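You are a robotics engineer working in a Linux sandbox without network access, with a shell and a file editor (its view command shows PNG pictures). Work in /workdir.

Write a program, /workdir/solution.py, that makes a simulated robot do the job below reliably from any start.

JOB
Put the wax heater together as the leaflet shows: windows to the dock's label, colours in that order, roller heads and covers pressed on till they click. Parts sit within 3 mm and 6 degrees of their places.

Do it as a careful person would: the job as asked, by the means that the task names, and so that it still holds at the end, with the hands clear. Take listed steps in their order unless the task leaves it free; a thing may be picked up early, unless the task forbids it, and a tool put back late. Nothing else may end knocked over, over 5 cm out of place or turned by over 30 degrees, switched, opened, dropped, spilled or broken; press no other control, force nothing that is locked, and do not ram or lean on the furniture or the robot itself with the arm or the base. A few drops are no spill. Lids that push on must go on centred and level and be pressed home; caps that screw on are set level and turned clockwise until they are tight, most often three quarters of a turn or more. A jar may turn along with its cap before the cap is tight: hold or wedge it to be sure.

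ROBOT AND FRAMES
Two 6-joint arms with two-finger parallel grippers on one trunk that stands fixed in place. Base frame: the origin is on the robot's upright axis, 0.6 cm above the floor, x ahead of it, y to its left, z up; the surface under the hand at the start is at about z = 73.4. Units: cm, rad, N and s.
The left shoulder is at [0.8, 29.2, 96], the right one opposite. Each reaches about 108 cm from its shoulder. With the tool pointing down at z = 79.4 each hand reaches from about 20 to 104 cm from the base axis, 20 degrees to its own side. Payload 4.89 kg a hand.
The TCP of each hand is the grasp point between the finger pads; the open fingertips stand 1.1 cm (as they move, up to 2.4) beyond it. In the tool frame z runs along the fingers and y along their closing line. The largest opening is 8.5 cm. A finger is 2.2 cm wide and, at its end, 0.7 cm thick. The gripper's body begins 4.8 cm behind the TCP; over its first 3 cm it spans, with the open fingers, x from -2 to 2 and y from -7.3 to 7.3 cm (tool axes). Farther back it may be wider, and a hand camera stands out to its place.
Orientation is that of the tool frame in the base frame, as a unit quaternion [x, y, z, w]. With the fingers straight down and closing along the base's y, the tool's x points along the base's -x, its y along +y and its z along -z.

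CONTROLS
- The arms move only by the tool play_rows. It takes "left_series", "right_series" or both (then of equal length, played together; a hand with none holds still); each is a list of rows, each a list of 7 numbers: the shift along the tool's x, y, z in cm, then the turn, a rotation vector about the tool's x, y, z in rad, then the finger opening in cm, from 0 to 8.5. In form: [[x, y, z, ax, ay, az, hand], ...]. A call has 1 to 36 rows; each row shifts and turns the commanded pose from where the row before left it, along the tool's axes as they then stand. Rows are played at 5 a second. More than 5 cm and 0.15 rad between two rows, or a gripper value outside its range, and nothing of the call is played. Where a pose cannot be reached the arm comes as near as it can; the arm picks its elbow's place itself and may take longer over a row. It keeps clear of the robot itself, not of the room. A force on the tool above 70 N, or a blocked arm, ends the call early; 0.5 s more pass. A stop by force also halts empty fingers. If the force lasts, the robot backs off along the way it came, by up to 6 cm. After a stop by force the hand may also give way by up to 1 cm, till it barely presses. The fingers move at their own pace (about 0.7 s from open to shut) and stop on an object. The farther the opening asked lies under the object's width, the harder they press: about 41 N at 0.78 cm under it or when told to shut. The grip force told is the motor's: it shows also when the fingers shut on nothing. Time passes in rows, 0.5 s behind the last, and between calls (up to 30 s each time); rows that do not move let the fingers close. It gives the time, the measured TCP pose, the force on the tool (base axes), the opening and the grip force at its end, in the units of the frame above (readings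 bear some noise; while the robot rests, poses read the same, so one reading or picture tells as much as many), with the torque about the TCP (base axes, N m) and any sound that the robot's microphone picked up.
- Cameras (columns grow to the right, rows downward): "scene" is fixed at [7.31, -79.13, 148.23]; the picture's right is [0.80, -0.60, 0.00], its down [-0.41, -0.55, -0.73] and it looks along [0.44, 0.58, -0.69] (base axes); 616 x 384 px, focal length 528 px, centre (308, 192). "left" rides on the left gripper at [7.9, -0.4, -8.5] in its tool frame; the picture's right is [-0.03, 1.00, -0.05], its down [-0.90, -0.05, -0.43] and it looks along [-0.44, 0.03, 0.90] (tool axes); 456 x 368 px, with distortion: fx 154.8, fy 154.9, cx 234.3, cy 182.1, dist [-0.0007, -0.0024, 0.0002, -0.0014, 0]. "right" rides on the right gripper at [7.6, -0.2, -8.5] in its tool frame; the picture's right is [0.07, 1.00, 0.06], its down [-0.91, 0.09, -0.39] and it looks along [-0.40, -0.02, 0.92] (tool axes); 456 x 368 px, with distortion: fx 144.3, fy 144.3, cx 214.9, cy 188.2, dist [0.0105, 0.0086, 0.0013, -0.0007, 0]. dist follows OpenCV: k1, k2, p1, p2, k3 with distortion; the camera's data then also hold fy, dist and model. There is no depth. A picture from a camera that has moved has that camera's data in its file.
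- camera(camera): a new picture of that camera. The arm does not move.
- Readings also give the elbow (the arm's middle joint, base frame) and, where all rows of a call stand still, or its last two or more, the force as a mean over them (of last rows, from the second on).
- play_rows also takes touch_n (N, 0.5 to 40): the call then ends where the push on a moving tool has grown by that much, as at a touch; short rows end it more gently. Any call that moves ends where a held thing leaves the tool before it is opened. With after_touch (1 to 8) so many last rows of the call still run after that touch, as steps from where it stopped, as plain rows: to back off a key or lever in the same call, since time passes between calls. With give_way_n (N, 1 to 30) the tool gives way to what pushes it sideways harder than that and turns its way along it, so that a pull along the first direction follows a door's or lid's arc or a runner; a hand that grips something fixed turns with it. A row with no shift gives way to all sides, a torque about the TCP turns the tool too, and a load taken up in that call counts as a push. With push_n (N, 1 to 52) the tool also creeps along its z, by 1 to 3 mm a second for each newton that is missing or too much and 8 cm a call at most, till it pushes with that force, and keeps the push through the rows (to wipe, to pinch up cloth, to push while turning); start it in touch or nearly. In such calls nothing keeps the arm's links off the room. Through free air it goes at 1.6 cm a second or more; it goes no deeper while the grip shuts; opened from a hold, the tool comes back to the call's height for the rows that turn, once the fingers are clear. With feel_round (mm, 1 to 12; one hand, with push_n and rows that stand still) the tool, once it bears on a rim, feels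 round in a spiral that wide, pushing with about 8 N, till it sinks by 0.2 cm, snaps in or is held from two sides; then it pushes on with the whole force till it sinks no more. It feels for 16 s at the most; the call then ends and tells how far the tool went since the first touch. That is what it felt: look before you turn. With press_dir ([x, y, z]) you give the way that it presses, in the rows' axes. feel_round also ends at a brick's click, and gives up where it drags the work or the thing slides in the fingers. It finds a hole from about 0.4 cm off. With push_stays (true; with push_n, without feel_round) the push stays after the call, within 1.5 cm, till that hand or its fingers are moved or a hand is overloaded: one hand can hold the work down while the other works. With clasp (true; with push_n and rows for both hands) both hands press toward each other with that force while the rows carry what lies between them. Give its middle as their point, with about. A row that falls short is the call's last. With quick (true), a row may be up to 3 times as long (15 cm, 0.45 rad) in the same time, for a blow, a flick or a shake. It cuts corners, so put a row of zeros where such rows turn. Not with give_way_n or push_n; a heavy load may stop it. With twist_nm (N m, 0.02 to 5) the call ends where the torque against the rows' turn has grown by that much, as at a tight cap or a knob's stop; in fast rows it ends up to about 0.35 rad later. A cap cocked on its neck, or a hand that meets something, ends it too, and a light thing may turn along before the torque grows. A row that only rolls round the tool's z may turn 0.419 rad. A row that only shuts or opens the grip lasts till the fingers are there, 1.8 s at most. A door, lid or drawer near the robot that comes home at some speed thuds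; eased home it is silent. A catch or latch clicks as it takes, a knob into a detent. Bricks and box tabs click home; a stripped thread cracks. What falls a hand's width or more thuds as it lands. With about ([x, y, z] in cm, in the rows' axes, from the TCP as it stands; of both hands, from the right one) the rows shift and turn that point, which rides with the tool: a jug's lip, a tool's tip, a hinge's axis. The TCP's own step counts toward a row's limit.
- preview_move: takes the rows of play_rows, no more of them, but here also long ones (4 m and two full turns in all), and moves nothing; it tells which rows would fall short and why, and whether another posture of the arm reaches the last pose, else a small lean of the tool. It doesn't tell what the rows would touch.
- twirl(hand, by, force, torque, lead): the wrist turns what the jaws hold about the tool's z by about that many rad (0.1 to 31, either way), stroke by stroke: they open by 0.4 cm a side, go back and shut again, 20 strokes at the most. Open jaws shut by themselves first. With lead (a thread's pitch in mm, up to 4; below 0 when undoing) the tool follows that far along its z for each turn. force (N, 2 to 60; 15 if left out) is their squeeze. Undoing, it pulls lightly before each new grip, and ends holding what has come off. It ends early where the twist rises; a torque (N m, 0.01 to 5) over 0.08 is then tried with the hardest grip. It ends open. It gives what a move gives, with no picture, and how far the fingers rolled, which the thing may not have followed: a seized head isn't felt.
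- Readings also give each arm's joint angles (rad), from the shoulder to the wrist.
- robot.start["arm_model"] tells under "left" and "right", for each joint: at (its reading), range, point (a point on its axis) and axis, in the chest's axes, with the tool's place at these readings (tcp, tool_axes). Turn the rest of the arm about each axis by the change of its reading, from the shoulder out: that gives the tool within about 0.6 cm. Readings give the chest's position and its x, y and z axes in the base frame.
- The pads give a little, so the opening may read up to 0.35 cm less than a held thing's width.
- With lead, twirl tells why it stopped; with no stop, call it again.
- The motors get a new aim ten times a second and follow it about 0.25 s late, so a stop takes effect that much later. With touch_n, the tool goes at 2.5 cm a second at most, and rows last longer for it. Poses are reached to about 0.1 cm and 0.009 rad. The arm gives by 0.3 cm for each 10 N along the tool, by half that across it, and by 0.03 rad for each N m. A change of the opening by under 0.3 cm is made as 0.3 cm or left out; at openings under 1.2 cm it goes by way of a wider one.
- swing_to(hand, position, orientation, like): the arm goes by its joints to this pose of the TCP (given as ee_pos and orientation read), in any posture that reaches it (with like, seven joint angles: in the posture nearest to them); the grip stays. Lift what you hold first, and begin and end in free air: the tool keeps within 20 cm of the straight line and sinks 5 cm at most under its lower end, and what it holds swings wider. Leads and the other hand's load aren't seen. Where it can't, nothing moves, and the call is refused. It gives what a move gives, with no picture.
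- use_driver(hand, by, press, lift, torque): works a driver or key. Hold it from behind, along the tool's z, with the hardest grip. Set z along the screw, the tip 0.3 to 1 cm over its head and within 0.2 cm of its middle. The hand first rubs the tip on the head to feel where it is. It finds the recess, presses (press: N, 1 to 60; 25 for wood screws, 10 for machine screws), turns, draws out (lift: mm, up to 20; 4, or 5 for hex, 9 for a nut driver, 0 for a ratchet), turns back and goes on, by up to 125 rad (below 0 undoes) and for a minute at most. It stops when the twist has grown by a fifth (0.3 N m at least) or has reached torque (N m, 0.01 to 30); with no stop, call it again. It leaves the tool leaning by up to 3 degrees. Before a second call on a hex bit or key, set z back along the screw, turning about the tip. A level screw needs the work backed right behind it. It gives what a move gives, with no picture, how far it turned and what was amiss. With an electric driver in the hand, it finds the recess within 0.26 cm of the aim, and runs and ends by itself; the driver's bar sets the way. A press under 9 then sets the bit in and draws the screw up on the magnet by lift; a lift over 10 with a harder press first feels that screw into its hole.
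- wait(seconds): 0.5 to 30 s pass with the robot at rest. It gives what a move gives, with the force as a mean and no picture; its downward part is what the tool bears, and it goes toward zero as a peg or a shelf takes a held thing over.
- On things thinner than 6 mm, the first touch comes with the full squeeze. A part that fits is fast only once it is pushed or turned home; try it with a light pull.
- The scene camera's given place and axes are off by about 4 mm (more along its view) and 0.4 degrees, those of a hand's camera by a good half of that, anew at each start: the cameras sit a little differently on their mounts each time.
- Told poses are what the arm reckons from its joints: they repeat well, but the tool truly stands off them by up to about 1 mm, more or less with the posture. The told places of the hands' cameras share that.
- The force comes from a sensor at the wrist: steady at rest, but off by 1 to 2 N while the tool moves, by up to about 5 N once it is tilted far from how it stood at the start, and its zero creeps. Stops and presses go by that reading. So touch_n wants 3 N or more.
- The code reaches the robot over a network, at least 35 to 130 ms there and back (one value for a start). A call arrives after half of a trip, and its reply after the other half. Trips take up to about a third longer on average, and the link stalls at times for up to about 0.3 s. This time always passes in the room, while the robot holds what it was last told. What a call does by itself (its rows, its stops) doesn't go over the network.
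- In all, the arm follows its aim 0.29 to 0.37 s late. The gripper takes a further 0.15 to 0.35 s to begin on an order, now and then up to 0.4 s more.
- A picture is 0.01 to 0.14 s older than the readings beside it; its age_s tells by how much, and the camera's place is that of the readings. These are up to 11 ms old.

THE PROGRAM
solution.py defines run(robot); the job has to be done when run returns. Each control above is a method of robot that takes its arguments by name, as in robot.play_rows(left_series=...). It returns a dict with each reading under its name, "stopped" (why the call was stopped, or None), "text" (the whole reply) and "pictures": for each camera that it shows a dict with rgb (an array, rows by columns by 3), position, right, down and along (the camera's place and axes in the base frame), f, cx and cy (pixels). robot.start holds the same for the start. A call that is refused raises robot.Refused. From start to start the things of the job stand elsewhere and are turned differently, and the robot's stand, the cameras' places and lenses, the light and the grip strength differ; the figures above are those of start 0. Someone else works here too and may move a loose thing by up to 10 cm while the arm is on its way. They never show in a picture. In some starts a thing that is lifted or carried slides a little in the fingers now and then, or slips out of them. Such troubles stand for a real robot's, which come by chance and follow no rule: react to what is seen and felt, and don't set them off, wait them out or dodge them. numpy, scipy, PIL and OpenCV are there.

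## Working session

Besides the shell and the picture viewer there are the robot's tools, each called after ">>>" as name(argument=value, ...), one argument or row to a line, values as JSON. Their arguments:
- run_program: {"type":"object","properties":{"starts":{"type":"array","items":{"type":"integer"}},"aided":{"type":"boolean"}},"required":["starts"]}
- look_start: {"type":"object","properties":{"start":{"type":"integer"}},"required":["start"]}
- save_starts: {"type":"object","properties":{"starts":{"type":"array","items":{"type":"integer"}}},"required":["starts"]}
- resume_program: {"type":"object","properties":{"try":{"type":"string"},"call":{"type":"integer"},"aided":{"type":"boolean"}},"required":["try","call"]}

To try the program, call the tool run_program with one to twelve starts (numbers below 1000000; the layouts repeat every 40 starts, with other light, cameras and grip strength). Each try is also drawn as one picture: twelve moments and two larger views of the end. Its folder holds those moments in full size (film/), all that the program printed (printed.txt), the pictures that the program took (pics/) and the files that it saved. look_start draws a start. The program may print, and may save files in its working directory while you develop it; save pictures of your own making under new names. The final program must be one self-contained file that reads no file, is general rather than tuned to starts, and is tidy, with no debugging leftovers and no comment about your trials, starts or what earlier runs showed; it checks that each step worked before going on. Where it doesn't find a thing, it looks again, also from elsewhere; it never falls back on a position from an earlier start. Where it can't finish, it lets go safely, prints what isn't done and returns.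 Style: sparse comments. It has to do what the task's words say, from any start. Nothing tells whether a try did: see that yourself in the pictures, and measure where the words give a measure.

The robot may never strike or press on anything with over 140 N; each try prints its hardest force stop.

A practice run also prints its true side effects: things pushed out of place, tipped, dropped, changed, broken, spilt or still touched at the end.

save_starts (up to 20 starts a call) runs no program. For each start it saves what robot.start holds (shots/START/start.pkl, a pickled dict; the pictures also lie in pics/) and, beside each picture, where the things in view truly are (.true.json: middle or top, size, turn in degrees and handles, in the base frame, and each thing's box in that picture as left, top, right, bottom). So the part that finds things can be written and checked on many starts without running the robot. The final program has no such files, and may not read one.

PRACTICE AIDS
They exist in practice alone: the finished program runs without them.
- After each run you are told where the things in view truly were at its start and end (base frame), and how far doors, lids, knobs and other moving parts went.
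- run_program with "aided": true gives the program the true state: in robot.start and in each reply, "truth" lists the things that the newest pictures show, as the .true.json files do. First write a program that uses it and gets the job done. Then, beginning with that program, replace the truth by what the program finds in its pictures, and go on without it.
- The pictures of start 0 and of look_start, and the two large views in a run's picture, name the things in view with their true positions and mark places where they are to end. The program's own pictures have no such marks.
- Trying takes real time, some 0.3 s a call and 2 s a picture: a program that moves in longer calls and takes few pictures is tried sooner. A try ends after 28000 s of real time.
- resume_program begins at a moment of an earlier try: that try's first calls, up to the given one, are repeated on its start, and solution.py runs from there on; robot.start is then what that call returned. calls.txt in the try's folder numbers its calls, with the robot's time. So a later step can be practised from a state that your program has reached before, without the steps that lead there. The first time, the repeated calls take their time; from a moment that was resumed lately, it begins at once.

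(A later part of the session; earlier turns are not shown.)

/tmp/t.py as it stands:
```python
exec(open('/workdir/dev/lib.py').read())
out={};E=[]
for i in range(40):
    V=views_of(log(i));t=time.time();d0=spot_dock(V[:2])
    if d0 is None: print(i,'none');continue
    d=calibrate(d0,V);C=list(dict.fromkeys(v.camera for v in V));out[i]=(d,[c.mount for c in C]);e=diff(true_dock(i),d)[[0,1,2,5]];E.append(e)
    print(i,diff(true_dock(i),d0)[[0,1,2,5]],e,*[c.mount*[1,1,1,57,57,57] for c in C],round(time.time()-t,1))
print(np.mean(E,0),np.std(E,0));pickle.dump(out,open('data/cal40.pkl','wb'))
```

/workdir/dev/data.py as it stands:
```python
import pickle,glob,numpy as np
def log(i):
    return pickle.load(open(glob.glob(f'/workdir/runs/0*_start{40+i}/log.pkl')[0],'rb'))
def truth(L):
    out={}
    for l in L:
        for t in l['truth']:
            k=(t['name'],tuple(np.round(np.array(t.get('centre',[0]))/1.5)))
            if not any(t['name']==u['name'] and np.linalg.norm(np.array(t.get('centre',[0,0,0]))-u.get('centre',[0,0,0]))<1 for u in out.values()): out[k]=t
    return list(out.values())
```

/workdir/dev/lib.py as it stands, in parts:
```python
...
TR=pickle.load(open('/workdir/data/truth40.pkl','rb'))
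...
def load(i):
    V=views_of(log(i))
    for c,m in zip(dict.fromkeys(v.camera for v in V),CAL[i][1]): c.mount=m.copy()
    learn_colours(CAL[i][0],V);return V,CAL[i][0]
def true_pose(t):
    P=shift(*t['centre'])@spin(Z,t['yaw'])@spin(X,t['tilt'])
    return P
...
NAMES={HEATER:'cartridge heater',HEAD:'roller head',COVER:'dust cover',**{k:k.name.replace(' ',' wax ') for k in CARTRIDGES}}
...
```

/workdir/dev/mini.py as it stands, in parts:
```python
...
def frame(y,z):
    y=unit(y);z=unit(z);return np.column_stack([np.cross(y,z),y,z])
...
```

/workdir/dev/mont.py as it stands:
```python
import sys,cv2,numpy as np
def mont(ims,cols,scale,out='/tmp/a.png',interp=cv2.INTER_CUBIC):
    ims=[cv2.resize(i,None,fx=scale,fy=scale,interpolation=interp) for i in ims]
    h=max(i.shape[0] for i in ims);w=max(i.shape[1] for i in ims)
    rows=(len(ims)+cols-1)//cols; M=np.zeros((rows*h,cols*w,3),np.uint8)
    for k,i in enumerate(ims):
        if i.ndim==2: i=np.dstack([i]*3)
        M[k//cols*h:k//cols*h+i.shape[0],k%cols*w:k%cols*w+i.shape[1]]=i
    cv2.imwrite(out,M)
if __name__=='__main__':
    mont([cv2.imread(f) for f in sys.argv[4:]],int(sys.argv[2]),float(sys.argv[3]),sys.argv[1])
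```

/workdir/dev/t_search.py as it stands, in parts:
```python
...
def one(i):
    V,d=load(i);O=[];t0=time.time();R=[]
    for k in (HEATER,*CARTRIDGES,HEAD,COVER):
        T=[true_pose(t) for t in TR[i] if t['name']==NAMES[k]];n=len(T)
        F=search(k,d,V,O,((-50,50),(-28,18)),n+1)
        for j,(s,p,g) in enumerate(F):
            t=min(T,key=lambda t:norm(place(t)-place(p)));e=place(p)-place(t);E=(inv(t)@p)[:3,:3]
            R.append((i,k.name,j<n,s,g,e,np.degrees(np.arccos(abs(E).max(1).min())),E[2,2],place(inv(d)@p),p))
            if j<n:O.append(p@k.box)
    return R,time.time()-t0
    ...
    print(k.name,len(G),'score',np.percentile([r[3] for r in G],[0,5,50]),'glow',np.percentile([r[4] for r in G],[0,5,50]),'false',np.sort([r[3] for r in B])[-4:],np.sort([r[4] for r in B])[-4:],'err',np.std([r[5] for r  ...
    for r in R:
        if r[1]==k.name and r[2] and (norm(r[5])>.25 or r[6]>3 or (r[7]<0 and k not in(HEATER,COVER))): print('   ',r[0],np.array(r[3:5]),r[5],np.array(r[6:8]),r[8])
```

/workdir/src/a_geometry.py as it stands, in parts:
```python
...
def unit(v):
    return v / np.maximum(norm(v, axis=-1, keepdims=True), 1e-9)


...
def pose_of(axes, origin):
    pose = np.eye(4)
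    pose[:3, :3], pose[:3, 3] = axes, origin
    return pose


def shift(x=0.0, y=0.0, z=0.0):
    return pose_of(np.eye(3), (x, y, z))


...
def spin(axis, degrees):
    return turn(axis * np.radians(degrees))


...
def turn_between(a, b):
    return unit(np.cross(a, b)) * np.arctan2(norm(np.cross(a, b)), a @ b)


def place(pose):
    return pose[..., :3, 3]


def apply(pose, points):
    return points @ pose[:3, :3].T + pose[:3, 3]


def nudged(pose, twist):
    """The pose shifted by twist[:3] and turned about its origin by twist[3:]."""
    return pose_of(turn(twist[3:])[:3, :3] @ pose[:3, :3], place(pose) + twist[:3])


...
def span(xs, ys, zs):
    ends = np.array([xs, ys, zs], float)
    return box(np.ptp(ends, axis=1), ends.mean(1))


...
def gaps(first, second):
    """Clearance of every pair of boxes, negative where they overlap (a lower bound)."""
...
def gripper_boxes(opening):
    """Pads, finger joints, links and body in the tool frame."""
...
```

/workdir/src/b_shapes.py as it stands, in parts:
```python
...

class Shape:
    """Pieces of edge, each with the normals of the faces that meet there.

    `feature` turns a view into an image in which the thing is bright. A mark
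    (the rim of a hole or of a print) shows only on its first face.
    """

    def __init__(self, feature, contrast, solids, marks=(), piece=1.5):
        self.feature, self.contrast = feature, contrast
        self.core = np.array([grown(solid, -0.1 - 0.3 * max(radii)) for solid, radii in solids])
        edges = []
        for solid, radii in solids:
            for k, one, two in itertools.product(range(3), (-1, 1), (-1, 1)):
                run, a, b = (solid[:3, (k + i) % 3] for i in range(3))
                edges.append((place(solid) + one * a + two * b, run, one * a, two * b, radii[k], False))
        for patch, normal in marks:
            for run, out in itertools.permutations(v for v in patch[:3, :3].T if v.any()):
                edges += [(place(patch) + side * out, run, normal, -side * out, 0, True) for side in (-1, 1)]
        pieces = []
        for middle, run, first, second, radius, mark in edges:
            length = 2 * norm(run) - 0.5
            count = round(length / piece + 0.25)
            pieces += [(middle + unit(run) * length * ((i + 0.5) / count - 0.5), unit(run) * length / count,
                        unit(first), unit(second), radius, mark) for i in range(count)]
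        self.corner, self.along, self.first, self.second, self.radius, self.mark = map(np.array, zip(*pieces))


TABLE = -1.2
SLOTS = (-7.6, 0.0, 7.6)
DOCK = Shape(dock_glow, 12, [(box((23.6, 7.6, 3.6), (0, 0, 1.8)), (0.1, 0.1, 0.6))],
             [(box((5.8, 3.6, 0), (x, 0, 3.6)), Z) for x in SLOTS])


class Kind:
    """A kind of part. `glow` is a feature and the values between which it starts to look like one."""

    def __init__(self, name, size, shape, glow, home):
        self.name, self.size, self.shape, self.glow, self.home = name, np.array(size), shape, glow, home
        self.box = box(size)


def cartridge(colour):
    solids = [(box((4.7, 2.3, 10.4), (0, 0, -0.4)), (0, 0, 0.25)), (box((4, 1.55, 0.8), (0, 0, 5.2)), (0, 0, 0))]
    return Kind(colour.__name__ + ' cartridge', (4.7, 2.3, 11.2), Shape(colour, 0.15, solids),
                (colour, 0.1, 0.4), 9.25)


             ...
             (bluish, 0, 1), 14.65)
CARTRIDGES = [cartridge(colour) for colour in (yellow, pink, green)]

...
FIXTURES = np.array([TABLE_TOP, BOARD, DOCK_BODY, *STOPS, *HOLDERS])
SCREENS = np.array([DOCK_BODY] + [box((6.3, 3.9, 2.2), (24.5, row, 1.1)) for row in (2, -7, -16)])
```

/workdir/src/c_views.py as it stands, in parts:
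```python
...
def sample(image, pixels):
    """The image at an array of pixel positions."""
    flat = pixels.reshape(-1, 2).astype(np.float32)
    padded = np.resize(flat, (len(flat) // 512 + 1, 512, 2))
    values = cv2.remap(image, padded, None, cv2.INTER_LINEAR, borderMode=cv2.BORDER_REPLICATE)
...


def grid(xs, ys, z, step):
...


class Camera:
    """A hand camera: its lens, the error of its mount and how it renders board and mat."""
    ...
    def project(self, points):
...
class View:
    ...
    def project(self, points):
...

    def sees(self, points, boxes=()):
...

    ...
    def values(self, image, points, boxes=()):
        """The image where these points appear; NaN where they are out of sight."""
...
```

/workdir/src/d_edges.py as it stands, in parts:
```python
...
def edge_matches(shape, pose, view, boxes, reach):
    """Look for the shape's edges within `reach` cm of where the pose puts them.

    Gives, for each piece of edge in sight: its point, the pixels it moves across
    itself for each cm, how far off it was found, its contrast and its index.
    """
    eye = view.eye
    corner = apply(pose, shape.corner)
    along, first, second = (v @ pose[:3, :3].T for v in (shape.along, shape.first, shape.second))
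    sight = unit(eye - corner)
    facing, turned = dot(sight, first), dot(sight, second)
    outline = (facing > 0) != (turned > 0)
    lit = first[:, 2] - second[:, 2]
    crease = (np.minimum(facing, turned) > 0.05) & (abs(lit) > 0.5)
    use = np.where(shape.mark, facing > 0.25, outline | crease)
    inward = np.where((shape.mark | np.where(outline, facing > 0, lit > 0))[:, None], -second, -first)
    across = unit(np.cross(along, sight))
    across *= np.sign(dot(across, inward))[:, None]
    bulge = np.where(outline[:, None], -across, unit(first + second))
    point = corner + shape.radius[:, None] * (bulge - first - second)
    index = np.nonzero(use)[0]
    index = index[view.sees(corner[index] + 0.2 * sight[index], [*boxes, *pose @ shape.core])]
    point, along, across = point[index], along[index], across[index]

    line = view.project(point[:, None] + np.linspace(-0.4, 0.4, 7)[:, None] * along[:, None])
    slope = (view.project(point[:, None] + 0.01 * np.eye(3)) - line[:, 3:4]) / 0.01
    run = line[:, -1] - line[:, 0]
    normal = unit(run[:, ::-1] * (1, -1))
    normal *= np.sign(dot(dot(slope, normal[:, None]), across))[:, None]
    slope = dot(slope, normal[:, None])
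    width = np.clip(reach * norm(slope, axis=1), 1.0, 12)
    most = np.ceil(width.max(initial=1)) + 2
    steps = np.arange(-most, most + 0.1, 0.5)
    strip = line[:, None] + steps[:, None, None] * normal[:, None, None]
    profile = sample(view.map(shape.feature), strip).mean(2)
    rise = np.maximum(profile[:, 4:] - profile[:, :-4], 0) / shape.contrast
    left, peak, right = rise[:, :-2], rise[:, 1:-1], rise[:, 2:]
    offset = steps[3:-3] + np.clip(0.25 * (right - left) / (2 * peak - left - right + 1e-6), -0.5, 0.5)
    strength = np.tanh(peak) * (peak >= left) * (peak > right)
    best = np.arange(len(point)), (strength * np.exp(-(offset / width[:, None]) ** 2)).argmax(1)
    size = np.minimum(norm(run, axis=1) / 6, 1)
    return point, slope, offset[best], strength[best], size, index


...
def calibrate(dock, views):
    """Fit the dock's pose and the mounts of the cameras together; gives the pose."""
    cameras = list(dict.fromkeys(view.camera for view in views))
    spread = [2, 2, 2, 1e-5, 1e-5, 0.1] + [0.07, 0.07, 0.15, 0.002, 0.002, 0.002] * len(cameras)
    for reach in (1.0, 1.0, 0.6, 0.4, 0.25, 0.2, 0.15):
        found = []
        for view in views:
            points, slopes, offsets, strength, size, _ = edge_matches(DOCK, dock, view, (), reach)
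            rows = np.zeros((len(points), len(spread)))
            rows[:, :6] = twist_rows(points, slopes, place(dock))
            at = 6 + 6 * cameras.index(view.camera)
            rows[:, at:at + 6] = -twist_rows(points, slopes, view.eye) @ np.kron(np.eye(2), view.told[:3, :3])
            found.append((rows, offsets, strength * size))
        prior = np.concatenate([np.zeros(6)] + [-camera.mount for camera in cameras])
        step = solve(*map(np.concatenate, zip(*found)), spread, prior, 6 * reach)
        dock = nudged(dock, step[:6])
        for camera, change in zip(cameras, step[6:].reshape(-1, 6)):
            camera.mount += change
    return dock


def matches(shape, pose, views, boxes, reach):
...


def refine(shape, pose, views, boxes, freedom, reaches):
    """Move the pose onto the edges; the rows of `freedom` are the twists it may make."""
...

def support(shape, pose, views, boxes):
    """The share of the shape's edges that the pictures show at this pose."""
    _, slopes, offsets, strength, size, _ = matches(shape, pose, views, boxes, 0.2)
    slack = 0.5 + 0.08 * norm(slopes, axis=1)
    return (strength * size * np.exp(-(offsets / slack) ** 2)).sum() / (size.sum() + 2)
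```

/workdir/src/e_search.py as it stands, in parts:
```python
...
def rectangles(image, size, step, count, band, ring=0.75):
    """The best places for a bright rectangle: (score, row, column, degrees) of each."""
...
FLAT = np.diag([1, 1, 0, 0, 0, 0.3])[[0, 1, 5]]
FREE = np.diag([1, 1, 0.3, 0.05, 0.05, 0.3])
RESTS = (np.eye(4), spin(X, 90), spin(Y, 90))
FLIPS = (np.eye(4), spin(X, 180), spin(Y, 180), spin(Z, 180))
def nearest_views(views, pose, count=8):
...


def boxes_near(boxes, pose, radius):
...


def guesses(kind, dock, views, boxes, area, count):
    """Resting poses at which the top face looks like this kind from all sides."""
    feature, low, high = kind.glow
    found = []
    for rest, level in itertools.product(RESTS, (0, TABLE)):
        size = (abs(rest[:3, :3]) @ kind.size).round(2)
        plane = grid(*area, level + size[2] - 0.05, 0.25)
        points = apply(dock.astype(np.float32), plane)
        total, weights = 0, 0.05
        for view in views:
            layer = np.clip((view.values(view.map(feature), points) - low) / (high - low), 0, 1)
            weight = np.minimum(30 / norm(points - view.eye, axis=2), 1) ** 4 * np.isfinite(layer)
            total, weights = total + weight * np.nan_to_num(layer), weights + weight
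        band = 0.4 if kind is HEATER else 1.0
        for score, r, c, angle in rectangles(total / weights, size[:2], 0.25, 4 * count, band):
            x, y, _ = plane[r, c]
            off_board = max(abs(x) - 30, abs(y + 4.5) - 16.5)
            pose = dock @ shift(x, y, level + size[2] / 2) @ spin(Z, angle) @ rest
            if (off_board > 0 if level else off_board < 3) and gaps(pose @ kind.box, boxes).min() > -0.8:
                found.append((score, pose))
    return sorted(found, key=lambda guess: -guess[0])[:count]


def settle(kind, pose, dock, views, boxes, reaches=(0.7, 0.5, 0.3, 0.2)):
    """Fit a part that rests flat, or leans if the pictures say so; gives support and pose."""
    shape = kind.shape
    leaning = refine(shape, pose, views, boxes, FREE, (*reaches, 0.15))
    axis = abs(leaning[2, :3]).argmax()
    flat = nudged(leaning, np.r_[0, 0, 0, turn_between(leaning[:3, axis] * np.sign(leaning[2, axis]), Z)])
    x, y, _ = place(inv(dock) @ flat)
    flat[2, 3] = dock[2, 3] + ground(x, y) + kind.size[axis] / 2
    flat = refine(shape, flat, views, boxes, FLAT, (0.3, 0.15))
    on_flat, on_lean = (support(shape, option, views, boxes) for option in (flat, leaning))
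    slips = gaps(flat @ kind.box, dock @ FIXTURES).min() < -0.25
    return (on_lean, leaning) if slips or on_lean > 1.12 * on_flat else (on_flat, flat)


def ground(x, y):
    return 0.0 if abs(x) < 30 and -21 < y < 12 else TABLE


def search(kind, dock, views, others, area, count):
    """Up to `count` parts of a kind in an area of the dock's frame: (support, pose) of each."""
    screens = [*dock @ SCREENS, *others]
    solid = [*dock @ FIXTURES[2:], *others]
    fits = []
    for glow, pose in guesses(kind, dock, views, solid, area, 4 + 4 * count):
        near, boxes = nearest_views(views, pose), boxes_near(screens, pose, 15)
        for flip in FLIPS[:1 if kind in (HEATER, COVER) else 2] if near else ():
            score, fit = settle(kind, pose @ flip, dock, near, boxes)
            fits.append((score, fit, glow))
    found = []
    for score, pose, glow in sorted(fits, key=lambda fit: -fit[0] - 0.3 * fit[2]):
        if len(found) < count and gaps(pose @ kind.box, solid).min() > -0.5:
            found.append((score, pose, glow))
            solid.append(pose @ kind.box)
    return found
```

View /tmp/m.png

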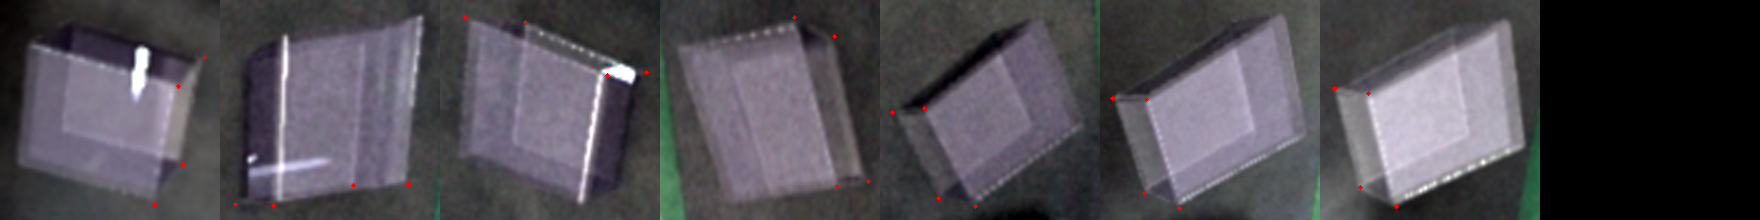

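```bash
cd /workdir && python3 - <<'E'
import re
s=open('src/b_shapes.py').read()
a=s.index('class Shape:');b=s.index('TABLE = ')
s=s[:a]+'''class Shape:
    """Boxes, each with the radii of its edges and a tone, cut into short pieces of edge.

    `feature` turns a view into an image in which the thing is bright. Upright
    faces show `side` of a top face's tone; a hole is a flat box with a low tone.
    """

    def __init__(self, feature, contrast, side, solids):
        self.feature, self.contrast, self.side = feature, contrast, side
        self.middles = np.array([place(solid) for solid, _, _ in solids])
        self.halves = np.array([np.diag(solid)[:3] + (0.01 if tone < 0.5 else 0) for solid, _, tone in solids])
        self.tones = np.array([tone for _, _, tone in solids])
        pieces = {}
        for (solid, radii, _), k, one, two in itertools.product(solids, range(3), (-1, 1), (-1, 1)):
            run, a, b = (solid[:3, (k + i) % 3] for i in range(3))
            length = 2 * norm(run) - 0.3
            count = int(np.ceil(length / 1.7))
            for i in range(count):
                point = place(solid) + one * a + two * b + unit(run) * length * ((i + 0.5) / count - 0.5)
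                pieces[tuple(point)] = (point, unit(run) * length / count, unit(one * a) + unit(two * b), radii[k])
        self.corner, self.along, self.outward, self.radius = map(np.array, zip(*pieces.values()))

    def shade(self, eye, up, points):
        """How bright the shape is along the rays to these points, all in its own frame."""
        ray = (points - eye + 1e-9)[:, None]
        enter = (self.middles - eye - np.sign(ray) * self.halves) / ray
        leave = (self.middles - eye + np.sign(ray) * self.halves) / ray
        depth = np.where(enter.max(2) < leave.min(2), enter.max(2), np.inf)
        each, solid = np.arange(len(points)), depth.argmin(1)
        face = enter[each, solid].argmax(1)
        light = np.maximum(-np.sign(ray[each, 0, face]) * up[face], 0)
        return np.isfinite(depth.min(1)) * self.tones[solid] * (self.side + (1 - self.side) * light)

    def edges(self, eye, up):
        """The pieces that show from the eye: point, run, way to the bright side, weight."""
        sight = unit(eye - self.corner)
        across = unit(np.cross(self.along, sight))
        rise = self.shade(eye, up, self.corner + 0.12 * across) - self.shade(eye, up, self.corner - 0.12 * across)
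        outline = (sight * self.outward).min(1, keepdims=True) < 0
        bulge = np.where(outline, across * np.sign(dot(across, self.outward))[:, None], unit(self.outward))
        points = self.corner + self.radius[:, None] * (bulge - self.outward)
        use = (abs(rise) > 0.1) & ((sight * self.outward).max(1) > 0)
        return points[use], self.along[use], (across * np.sign(rise)[:, None])[use], np.minimum(abs(rise[use]) / 0.6, 1)


'''+s[b:]
a=s.index('DOCK = Shape');b=s.index('class Kind')
s=s[:a]+'''SHARP = (0, 0, 0)
DOCK = Shape(dock_glow, 12, 0.4, [(box((23.6, 7.6, 3.6), (0, 0, 1.8)), (0.1, 0.1, 0.6), 1)]
             + [(box((5.8, 3.6, 0), (x, 0, 3.6)), SHARP, 0.4) for x in SLOTS])


'''+s[b:]
a=s.index('def cartridge');b=s.index('CARTRIDGES =')
s=s[:a]+'''def cartridge(colour, contrast):
    shape = Shape(colour, contrast, 0.45, [(box((4.7, 2.3, 10.4), (0, 0, -0.4)), (0, 0, 0.25), 1),
                                           (box((4, 1.55, 0.8), (0, 0, 5.2)), SHARP, 1)])
    return Kind(colour.__name__ + ' cartridge', (4.7, 2.3, 11.2), shape, (colour, contrast / 2, 3 * contrast), 9.25)


HEATER = Kind('heater', (5.6, 3.4, 10.6),
              Shape(white, 0.25, 0.35, [(box((5.6, 3.4, 10.6)), (0, 0, 0.3), 1),
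                                        (box((4.9, 2.7, 0), (0, 0, 5.3)), SHARP, 0),
                                        (box((1.5, 0, 5.5), (0, -1.7, 1.4)), SHARP, -0.5),
                                        (box((0.45, 0, 5.3), (-1.5, -1.7, 1.35)), SHARP, -0.5),
                                        (box((0.45, 0, 5.3), (1.5, -1.7, 1.35)), SHARP, -0.5)]),
              (white, 1.2, 2.6), 6.55)
HEAD = Kind('roller head', (4.7, 2.3, 2.9),
            Shape(white, 0.3, 0.15, [(box((4.7, 2.3, 1.8), (0, 0, -0.55)), (0, 0, 0.1), 1),
                                     (box((4.5, 1.5, 1.8), (0, 0, 0.55)), (0.7, 0, 0), 0.6),
                                     (box((4.1, 1.7, 0), (0, 0, -1.45)), SHARP, -1)]),
            (white, 1.4, 2.6), 15.45)
COVER = Kind('cover', (5.6, 3.4, 5.6), Shape(sheen, 0.25, 0.15, [(box((5.6, 3.4, 5.6)), (0.1, 0.1, 0.1), 1)]),
             (bluish, 0, 1), 14.65)
'''+s[b:]
s=s.replace("[cartridge(colour) for colour in (yellow, pink, green)]","[cartridge(yellow, 0.2), cartridge(pink, 0.15), cartridge(green, 0.1)]")
open('src/b_shapes.py','w').write(s)

s=open('src/d_edges.py').read()
a=s.index('    Gives, for each');b=s.index('    line = view.project')
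s=s[:a]+'''    Gives, for each piece of edge in sight: its point, the pixels it moves across
    itself for each cm, how far off it was found, how clearly, and its weight.
    """
    point, along, across, weight = shape.edges(apply(inv(pose), view.eye), pose[2, :3])
    seen = view.sees(apply(pose, point), boxes)
    point, along, across = apply(pose, point[seen]), along[seen] @ pose[:3, :3].T, across[seen] @ pose[:3, :3].T
'''+s[b:]
s=s.replace("""    size = np.minimum(norm(run, axis=1) / 6, 1)
    return point, slope, offset[best], strength[best], size, index""","""    return point, slope, offset[best], strength[best], weight[seen] * np.minimum(norm(run, axis=1) / 6, 1)""")
s=s.replace("strength, size, _ =","strength, weight =").replace("strength * size","strength * weight")
a=s.index('def support')
s=s[:a]+'''def support(shape, pose, views, boxes):
    """What share of the shape's edges the pictures show, and how many more than by chance."""
    _, slopes, offsets, strength, weight = matches(shape, pose, views, boxes, 0.2)
    slack = 0.5 + 0.08 * norm(slopes, axis=1)
    shown = (strength * weight * np.exp(-(offsets / slack) ** 2)).sum()
    return shown / (weight.sum() + 3), shown - 0.25 * weight.sum()
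'''
open('src/d_edges.py','w').write(s)

s=open('src/e_search.py').read()
a=s.index('def settle')
s=s[:a]+'''def ground(x, y):
    return 0.0 if abs(x) < 30 and -21 < y < 12 else TABLE


class Fit:
    """A part fitted to the pictures: resting flat, or leaning where there is something to lean on."""
    REACHES = (0.7, 0.5, 0.3, 0.2)

    def __init__(self, kind, pose, dock, views, others):
        self.kind, self.views = kind, views
        self.boxes = boxes_near([*dock @ SCREENS, *others], pose, 15)
        props = [*dock @ FIXTURES, *others]
        axis = abs(pose[2, :3]).argmax()
        flat = nudged(pose, np.r_[0, 0, 0, turn_between(pose[:3, axis] * np.sign(pose[2, axis]), Z)])
        flat[2, 3] = dock[2, 3] + ground(*place(inv(dock) @ flat)[:2]) + kind.size[axis] / 2
        self.pose = refine(kind.shape, flat, views, self.boxes, FLAT, self.REACHES)
        self.share, self.evidence = support(kind.shape, self.pose, views, self.boxes)
        room = np.sort(gaps(self.pose @ kind.box, props)[0])
        levels = {ground(x, y) for x, y, _ in apply(inv(dock) @ self.pose @ box((1.6, 1.6, 1.6)), CUBE)}
        if self.share > 0.15 and (room[1] < 0.5 or len(levels) > 1):
            leaning = refine(kind.shape, pose, views, self.boxes, FREE, (0.7, 0.5, *self.REACHES[1:]))
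            share, evidence = support(kind.shape, leaning, views, self.boxes)
            rests = abs(gaps(leaning @ kind.box, props).min()) < 0.3
            if rests and evidence > self.evidence * (0.9 if room[0] < -0.25 else 1.2):
                self.pose, self.share, self.evidence = leaning, share, evidence


def search(kind, dock, views, others, area, count):
    """The best fits, up to `count`, for parts of a kind in an area of the dock's frame."""
    solid = [*dock @ FIXTURES[2:], *others]
    fits = []
    for glow, pose in guesses(kind, dock, views, solid, area, 4 + 3 * count):
        near = nearest_views(views, pose)
        for flip in FLIPS[:1 if kind is COVER else 4 if kind is HEATER else 2] if near else ():
            fits.append(Fit(kind, pose @ flip, dock, near, others))
            fits[-1].glow = glow
    found = []
    for fit in sorted(fits, key=lambda fit: -fit.evidence):
        if gaps(fit.pose @ kind.box, solid).min() > -0.5:
            found.append(fit)
            solid.append(fit.pose @ kind.box)
    return sorted(found, key=lambda fit: -fit.share - fit.glow)[:count]
'''
open('src/e_search.py','w').write(s)
s=open('dev/t_search.py').read()
s=s.replace("for j,(s,p,g) in enumerate(F):","for j,f in enumerate(F):\n            s,p,g=f.share,f.pose,f.glow").replace("(-28,18)","(-28,16)").replace("(r[7]<0 and k not in(HEATER,COVER))","(r[7]<0 and k!=COVER)").replace("E[2,2],","min(E[2,2],E[1,1] if k is HEATER else 1),").replace("    for r in R:\n        if r[1]","    for r in [r for r in R if r[1]").replace("k!=COVER)): print","k!=COVER))][:14]: print")
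open('dev/t_search.py','w').write(s)
E
python3 /tmp/t.py | tail -1; time python3 dev/t_search.py
```

```text
[ 0.01 -0.01 -0.03  0.06] [0.05 0.04 0.05 0.29]
time 12.515944373607635
heater 120 score [0.63 0.66 0.77] glow [0.43 0.47 0.57] false [0.33 0.33 0.34 0.59] [0.29 0.29 0.3  0.4 ] err [0.04 0.04 0.05] 0.3
    4 [0.76 0.75] [-0.05  0.05 -0.03] [ 0.11 -1.  ] [-36.22 -13.22   0.5 ]
    4 [0.77 0.5 ] [ 0.03 -0.05 -0.03] [ 0.22 -1.  ] [-25.89 -17.61   5.3 ]
    20 [0.82 0.54] [ 0.    0.04 -0.02] [ 0.43 -0.01] [-38.33 -17.89   1.6 ]
    23 [0.77 0.61] [ 0.02 -0.02 -0.07] [ 0.28 -0.  ] [-39.73   1.37   1.6 ]
    24 [0.64 0.58] [0.06 0.04 0.02] [ 0.34 -0.01] [-39.88 -16.3    1.6 ]
    25 [0.71 0.53] [ 0.02  0.01 -0.01] [ 0.62 -1.  ] [-14.21  11.4    5.3 ]
    27 [0.8  0.66] [ 0.05 -0.04 -0.06] [10.98 -0.  ] [-37.66  -3.61   1.6 ]
    30 [0.77 0.74] [ 0.04  0.08 -0.03] [ 0.3 -1. ] [-38.07  -7.51   0.5 ]
    39 [0.81 0.6 ] [ 0.04  0.   -0.09] [ 0.26 -1.  ] [-37.26 -17.14   0.5 ]
roller head 120 score [0.45 0.61 0.67] glow [0.33 0.45 0.6 ] false [0.31 0.31 0.32 0.33] [0.29 0.32 0.32 0.37] err [0.06 0.06 0.05] 0.3
    10 [0.69 0.54] [-0.06 -0.   -0.02] [4.26 1.  ] [-29.63 -10.53   1.19]
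    36 [0.6  0.45] [-0.1   0.33 -0.1 ] [42.95 -0.73] [-31.99  -8.66   0.37]
cover 119 score [0.33 0.4  0.51] glow [0.25 0.32 0.51] false [0.26 0.26 0.27 0.3 ] [0.29 0.31 0.32 0.34] err [0.07 0.06 0.07] 0.4
    12 [0.47 0.56] [-0.04 -0.03 -0.12] [11.32  0.03] [ 31.08 -19.72   1.4 ]
    14 [0.46 0.56] [ 0.01 -0.03 -0.1 ] [ 6.06 -1.  ] [ 32.76 -17.24   1.12]
    19 [0.48 0.64] [ 0.13  0.04 -0.02] [8.58 0.02] [ 32.96 -15.97   1.16]
    24 [0.4 0.6] [0.25 0.08 0.02] [ 0.24 -1.  ] [ 33.32 -19.51   0.5 ]
    26 [0.58 0.5 ] [ 0.13  0.09 -0.23] [10.46 -0.04] [32.41  3.5   1.06]
    31 [0.46 0.44] [-0.05  0.03 -0.14] [ 3.73 -1.  ] [ 32.14 -13.26   1.11]
    35 [0.4  0.52] [-0.01 -0.2  -0.46] [ 3.58 -1.  ] [34.32  1.97  0.59]
    37 [0.18 0.22] [-2.81 41.28 -1.12] [37.62 -0.61] [-46.92 -27.35   0.5 ]
    38 [0.45 0.54] [0.03 0.03 0.01] [8.26 0.02] [ 32.8  -12.01   1.27]
yellow cartridge 40 score [0.4 0.5 0.6] glow [0.27 0.42 0.53] false [0.24 0.24 0.24 0.26] [0.37 0.4  0.41 0.44] err [0.05 0.06 0.04] 0.4
    2 [0.61 0.61] [ 0.03  0.05 -0.05] [ 0.82 -1.  ] [38.53 -3.06 -0.05]
    11 [0.69 0.69] [0.   0.06 0.06] [ 0.06 -1.  ] [39.31 -2.75 -0.05]
    18 [0.62 0.54] [ 0.02 -0.05 -0.08] [ 0.56 -1.  ] [ 40.72 -11.1   -0.05]
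    21 [0.57 0.56] [ 0.    0.01 -0.04] [ 0.51 -1.  ] [39.21 -8.31 -0.05]
    25 [0.6  0.61] [ 0.   -0.02 -0.06] [ 0.11 -1.  ] [39.13 -6.63 -0.05]
    27 [0.55 0.63] [ 0.03 -0.01 -0.01] [ 0.62 -1.  ] [38.47 -0.74 -0.05]
    35 [0.51 0.53] [ 0.03 -0.15 -0.  ] [ 0.01 -1.  ] [ 40.49 -12.47  -0.05]
pink cartridge 40 score [0.5  0.53 0.67] glow [0.36 0.46 0.6 ] false [0.09 0.1  0.1  0.11] [0.39 0.39 0.42 0.42] err [0.04 0.05 0.05] 0.7
    2 [0.72 0.66] [-0.06  0.11 -0.05] [ 0.49 -1.  ] [36.98  2.53 -0.05]
    20 [0.67 0.7 ] [ 0.01 -0.    0.03] [ 9.34 -0.99] [38.93  1.74  1.15]
    30 [0.67 0.68] [-0.03 -0.01  0.02] [ 0.29 -1.  ] [39.39  6.61 -0.05]
    36 [0.62 0.61] [-0.1   0.02 -0.12] [ 0.47 -1.  ] [39.25 -3.03 -0.05]
green cartridge 39 score [0.35 0.42 0.53] glow [0.31 0.35 0.51] false [0.17 0.17 0.17 0.26] [0.24 0.26 0.26 0.27] err [0.06 0.08 0.05] 0.9
    0 [0.44 0.51] [ 0.06 -0.14  0.11] [4.11 1.  ] [ 24.58 -15.95   5.79]
    1 [0.26 0.23] [-1.23  0.31  1.22] [32.03 -0.99] [ 31.89 -17.9    5.62]
    21 [0.53 0.6 ] [ 0.07 -0.04 -0.04] [ 0.75 -1.  ] [ 40.73 -19.78  -0.05]
    23 [0.42 0.54] [ 0.14  0.34 -0.02] [ 0.71 -1.  ] [ 36.45 -15.21  -0.05]
    37 [0.35 0.55] [ 0.05 -0.12 -0.02] [3.62 1.  ] [16.89  9.58  5.6 ]
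real	4m17.047s
user	8m17.655s
sys	0m2.577s
```

```bash
cd /workdir && cat >> dev/lib.py <<'E'
KIND={k.name:k for k in NAMES}
def crop(v,k,pose,size=220,label='',lines=True,gain=1.3,extra=None):
    c=v.project(apply(pose@k.box,CUBE));m=(c.min(0)+c.max(0))/2;r=max(np.ptp(c,axis=0))/2*1.25+4;s=size/2/r
    im=cv2.warpAffine((v.raw[...,::-1]*gain).clip(0,255).astype('u1'),np.array([[s,0,size/2-s*m[0]],[0,s,size/2-s*m[1]]]),(size,size),flags=cv2.INTER_CUBIC)
    for P,col in((extra,(0,255,0)),(pose,(0,0,255))):
      if lines and P is not None:
        p,a,_,w=k.shape.edges(apply(inv(P),v.eye),P[2,:3])
        for e,f in zip(v.project(apply(P,p-.25*a)),v.project(apply(P,p+.25*a))): cv2.line(im,*[tuple((16*((q-m)*s+size/2)).astype(int).tolist()) for q in(e,f)],col,1,cv2.LINE_AA,4)
    cv2.putText(im,str(label),(2,12),0,.42,(0,255,255));return im
E
cat > /tmp/t2.py <<'E'
exec(open('/workdir/dev/lib.py').read())
R=pickle.load(open('/tmp/R.pkl','rb'));ims=[]
for i,n,x in((4,'hea',-36),(4,'hea',-26),(25,'hea',-14),(36,'rol',-32),(2,'yel',38),(21,'yel',39),(36,'pin',39),(23,'gre',36),(1,'gre',32),(35,'cov',34)):
    V,d=load(i);r=[r for r in R if r[0]==i and r[1].startswith(n) and abs(r[8][0]-x)<1.5][0]
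    ims+=[crop(v,KIND[r[1]],r[9],label=i) for v in nearest_views(V,r[9],4)]
V,d=load(37)
for t in TR[37]:
    if t['name']=='dust cover' and not any(r[0]==37 and norm(place(r[9])-t['centre'])<1 for r in R):ims+=[crop(v,COVER,true_pose(t)) for v in nearest_views(V,true_pose(t))]
mont(ims,8,1,'/tmp/m.png')
E
python3 /tmp/t2.py
```

```text
(no output)
```

View /tmp/m.png

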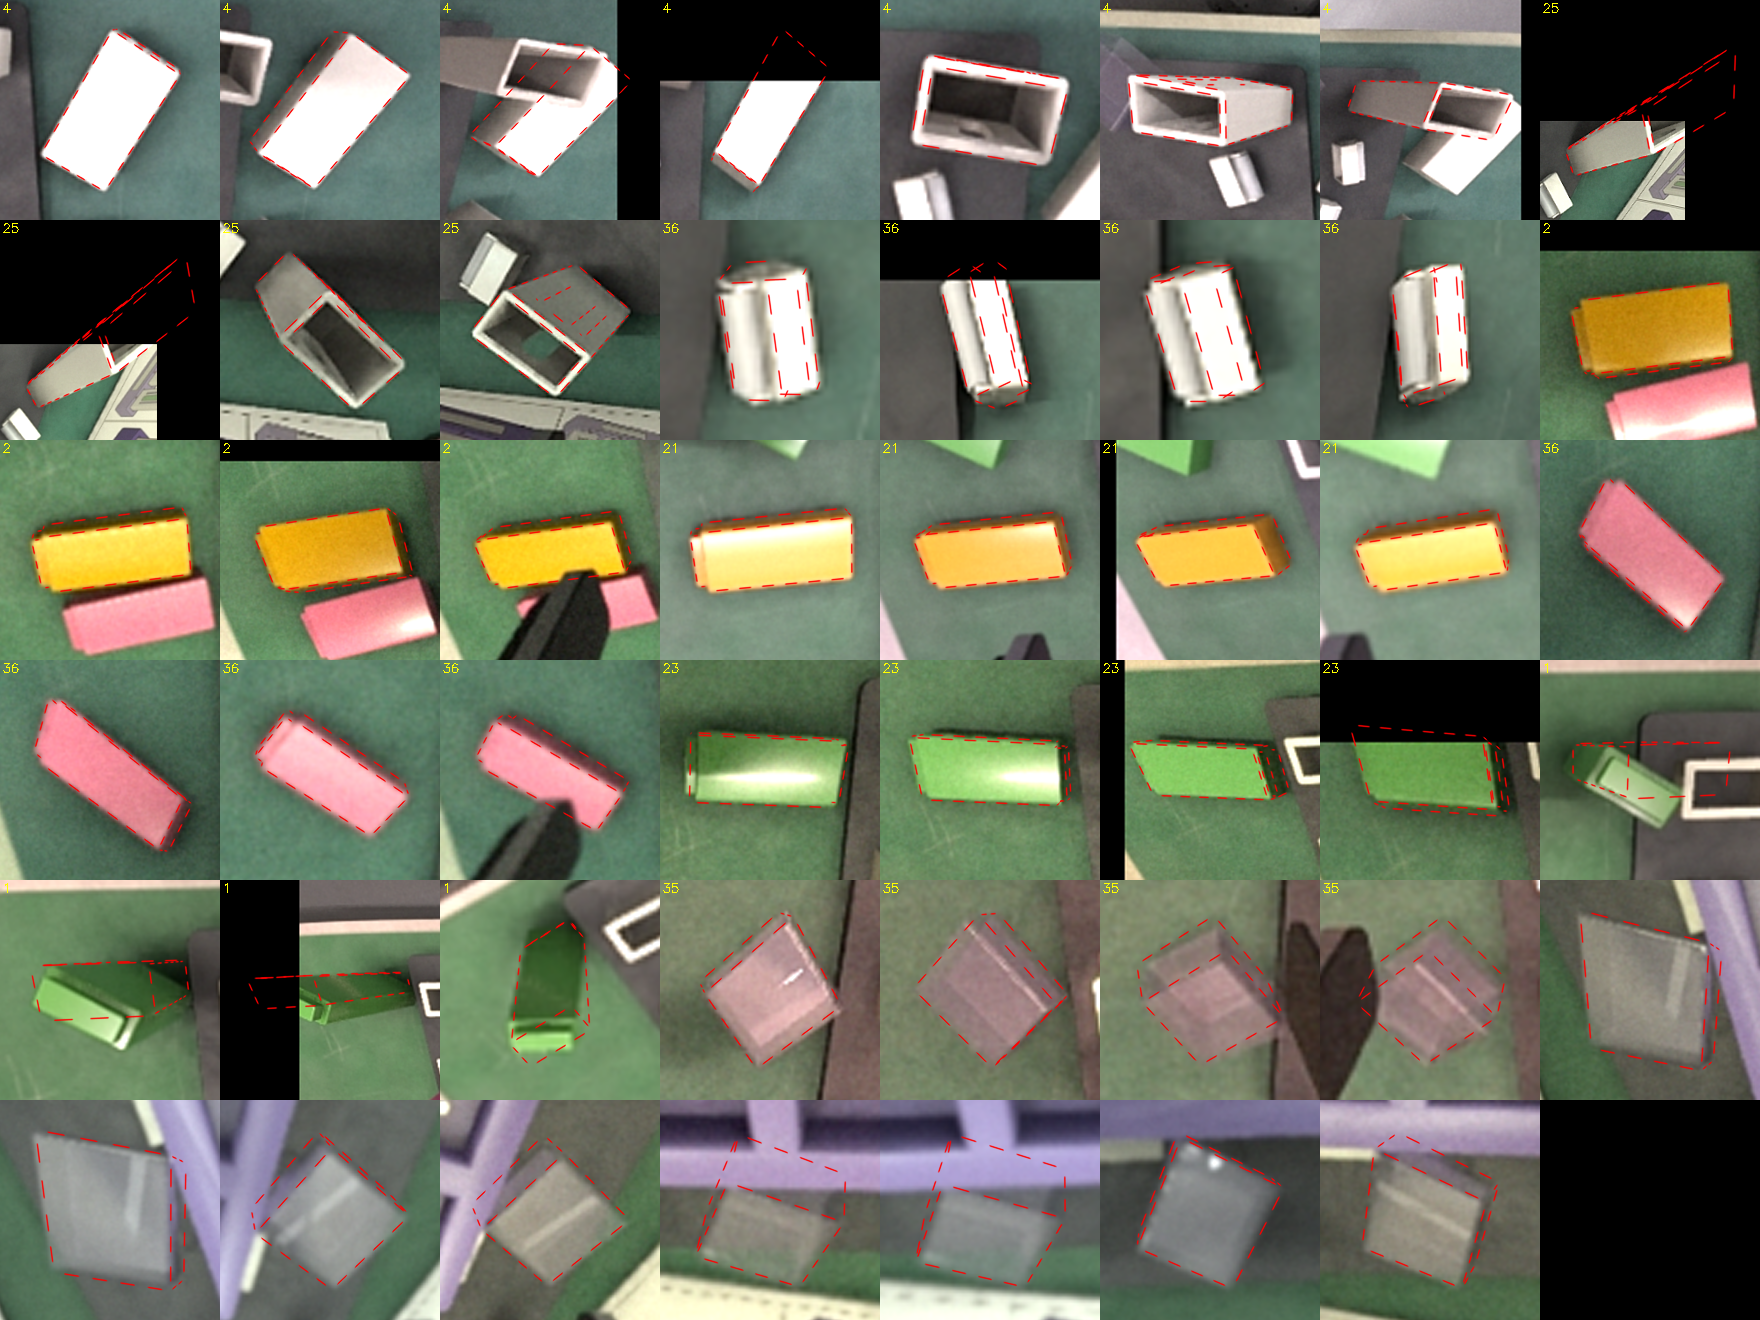

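```bash
cd /workdir && cat > /tmp/t2.py <<'E'
exec(open('/workdir/dev/lib.py').read())
import json
s=pickle.load(open('shots/0/start.pkl','rb'))
for h in HANDS:
    m=s['arm_model'][h];print(h,{k:v for k,v in m.items()} if h=='left' else [j['range'] for j in m['joints']] if 'joints' in m else m.get('range'))
ims=[]
for f in ('004_start0/pics/024_right','004_start0/pics/022_right','005_start0/pics/071_right','005_start0/pics/077_right','006_start0/pics/144_right','007_start40/pics/077_scene'):
    p=json.load(open(f'runs/{f}.json'));p=p.get('camera',p) if isinstance(p.get('camera'),dict) else p;im=cv2.imread(f'runs/{f}.png');p['rgb']=im;v=View(Camera(p),p,np.eye(4),8.5)
    im=((im/255)**.5*255).astype('u1');B=apply(span((-4,16),(-52,52),(72,79.7)),CUBE)
    for a,b in itertools.combinations(range(8),2):
        if abs(CUBE[a]-CUBE[b]).sum()==2:
            for q in v.project(np.linspace(B[a],B[b],int(norm(B[a]-B[b])/2)+1)):cv2.circle(im,tuple(q.astype(int).tolist()),1,(0,0,255),-1)
    ims.append(im)
mont(ims,3,1,'/tmp/m.png')
E
python3 /tmp/t2.py
```

```text
left {'at': [0.38711, 0.24539, 0.0, 1.49051, 1.7359, 1.57027, 0.38676], 'range': [[-2.96706, 2.96706], [-1.65806, 1.95477], [0.0, 0.0], [0.03491, 2.86234], [-1.15192, 4.76475], [-2.96706, 2.96706], [-3.05433, 3.05433]], 'point': [[6.0, 42.0, 0.0], [0.79, 29.22, 0.0], [0.79, 29.22, 0.0], [15.3, 37.45, 41.23], [51.1, 22.86, 34.78], [46.31, 11.1, 34.78], [55.57, 7.32, 24.78]], 'axis': [[0.0, 0.0, -1.0], [0.3775, 0.926, 0.0], [0.0, 0.0, 0.0], [0.3775, 0.926, 0.0], [-0.3775, -0.926, 0.0], [0.926, -0.3775, 0.0], [0.0002, 0.0005, 1.0]], 'slides': [False, False, False, False, False, False, False], 'tcp': [55.56, 7.31, 10.58], 'tool_axes': [[-1.0, 0.0004, 0.0002], [0.0004, 1.0, -0.0005], [-0.0002, -0.0005, -1.0]]}
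right [[-2.96706, 2.96706], [-1.65806, 1.95477], [0.0, 0.0], [0.03491, 2.86234], [-1.15192, 4.76475], [-2.96706, 2.96706], [-3.05433, 3.05433]]
```

View /tmp/m.png

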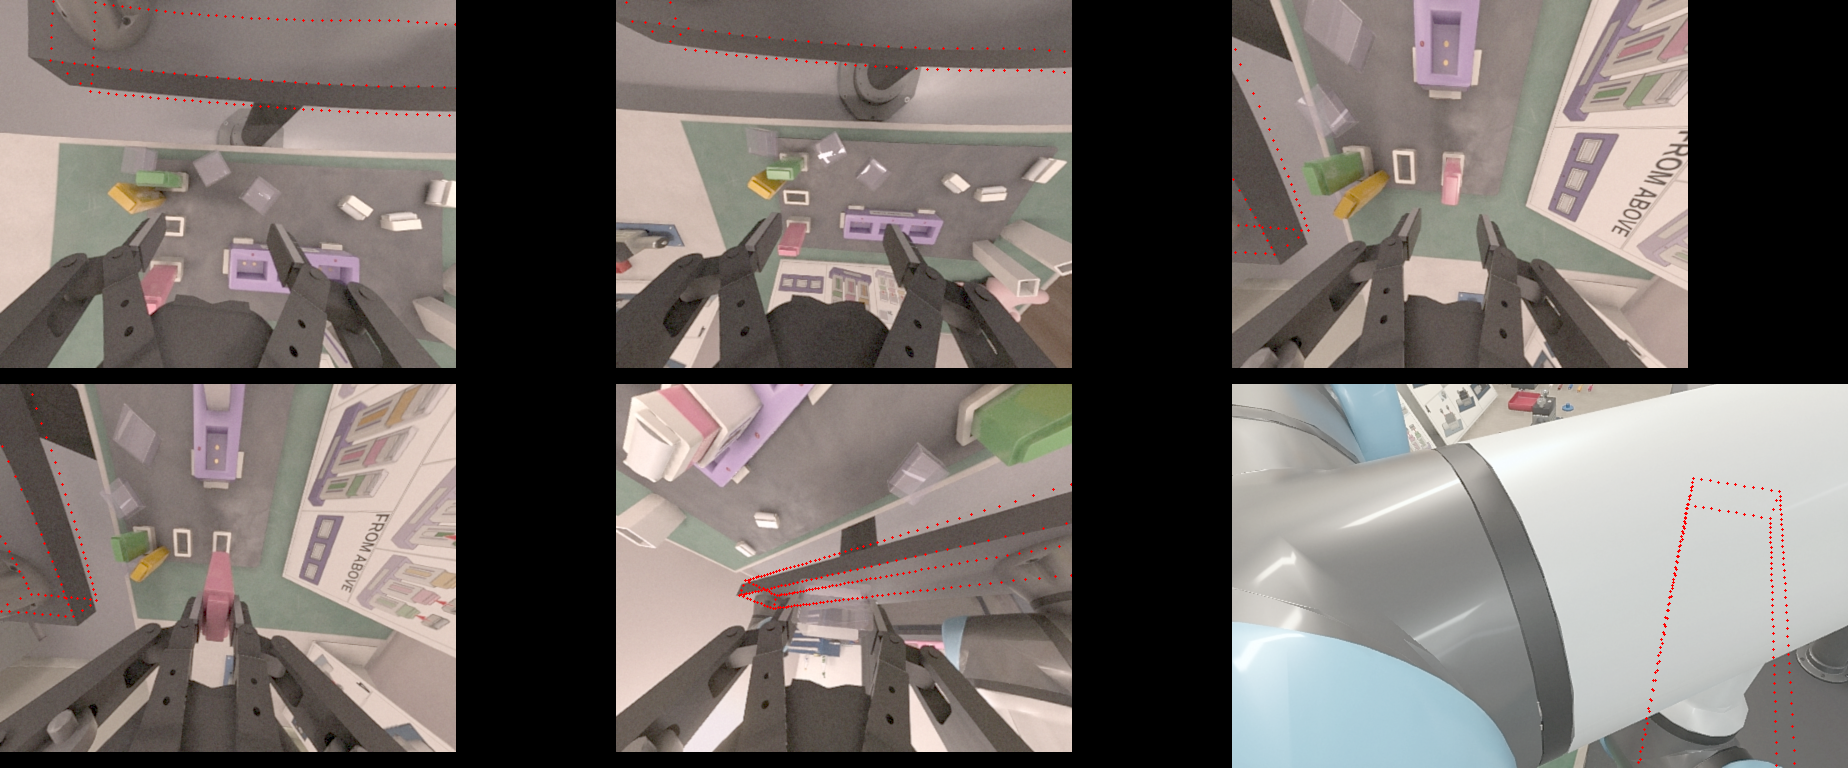

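```bash
cd /workdir && python3 - <<'E'
s=open('src/e_search.py').read()
a=s.index('def guesses');b=s.index('def ground')
s=s[:a]+'''def focus(glow, dock, views, plane):
    """The views laid over each other on a level plane, where only things at its height are sharp."""
    feature, low, high = glow
    points = apply(dock.astype(np.float32), plane)
    total, weights = 0, 0.05
    for view in views:
        layer = np.clip((view.values(view.map(feature), points) - low) / (high - low), 0, 1)
        weight = np.minimum(30 / norm(points - view.eye, axis=2), 1) ** 4 * np.isfinite(layer)
        total, weights = total + weight * np.nan_to_num(layer), weights + weight
    return total / weights


def leaflet_box(dock, views):
    """The space that the leaflet takes up behind the board, found by its white foot."""
    plane = grid((-40, 50), (12, 36), TABLE + 0.3, 0.5)
    feet = [(r, c, (angle + 90) % 180 - 90) for score, r, c, angle
            in rectangles(focus((white, 1.2, 2.0), dock, views, plane), (42, 3), 0.5, 3, 1.5, 1.5)
            if score > 0.15 and abs(angle - 90) > 60]
    foot, width = shift(5, 15), 70
    if feet:
        r, c, angle = feet[0]
        foot, width = shift(*plane[r, c, :2]) @ spin(Z, angle), 48
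    return dock @ foot @ pose_of([[width / 2, 0, 0], [0, 10, 6], [0, 0, 14.5]], (0, 13, 13.3))


def guesses(kind, dock, views, boxes, area, count):
    """Resting poses at which the top face looks like this kind from all sides."""
    found = []
    for rest, level in itertools.product(RESTS, (0, TABLE)):
        size = (abs(rest[:3, :3]) @ kind.size).round(2)
        plane = grid(*area, level + size[2] - 0.05, 0.25)
        image = focus(kind.glow, dock, views, plane)
        for score, r, c, angle in rectangles(image, size[:2], 0.25, 4 * count, 0.4 if kind is HEATER else 1.0):
            x, y, _ = plane[r, c]
            off_board = max(abs(x) - 30, abs(y + 4.5) - 16.5)
            pose = dock @ shift(x, y, level + size[2] / 2) @ spin(Z, angle) @ rest
            if (off_board > 0 if level else off_board < 3) and gaps(pose @ kind.box, boxes).min() > -0.8:
                found.append((score, pose))
    return sorted(found, key=lambda guess: -guess[0])[:count]


'''+s[b:]
open('src/e_search.py','w').write(s)
E
cat > /tmp/t2.py <<'E'
exec(open('/workdir/dev/lib.py').read())
ims=[];E=[]
for i in range(40):
    V,d=load(i);t=[t for t in TR[i] if 'leaflet' in t['name']][0];T=true_pose(t)
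    if i==0:print(t)
    B=apply(inv(T)@leaflet_box(d,V),CUBE)[[0,4,1,5]];E.append(B[:,:2].ravel())
    if i in(25,34,15):
        v=V[0 if i!=34 else 1];g=grid((-9,9),(-8,3),0,1/30);P=np.dstack([g[...,2]+1.1,g[...,0],g[...,1]]);im=((sample(v.rgb,v.project(apply(v.tool,P)))/256)**.45*255).astype('u1')[...,::-1].copy()
        for b in gripper_boxes(8.5)[:6]:
            cv2.polylines(im,[cv2.convexHull(((apply(b,CUBE)[:,1:]+[9,8])*30).astype('i4'))],1,(0,0,255))
        ims.append(im)
print(np.min(E,0),np.median(E,0),np.max(E,0),sep='\n');mont(ims,3,1,'/tmp/m.png')
E
python3 /tmp/t2.py
```

```text
{'name': 'wax heater leaflet', 'centre': [79.1, -14.7, 87.0], 'size': [42.0, 19.3, 26.5], 'yaw': -87.0, 'tilt': 0, 'foot_top_z': [73.7, 100.3]}
[-25.36 -12.28  22.62 -11.82 -25.04  -0.31  22.94   0.17]
[-23.58 -11.62  24.39 -10.31 -23.98   0.38  24.     1.68]
[-20.43 -10.33  27.55  -9.31 -20.8    1.67  27.17   2.67]
```

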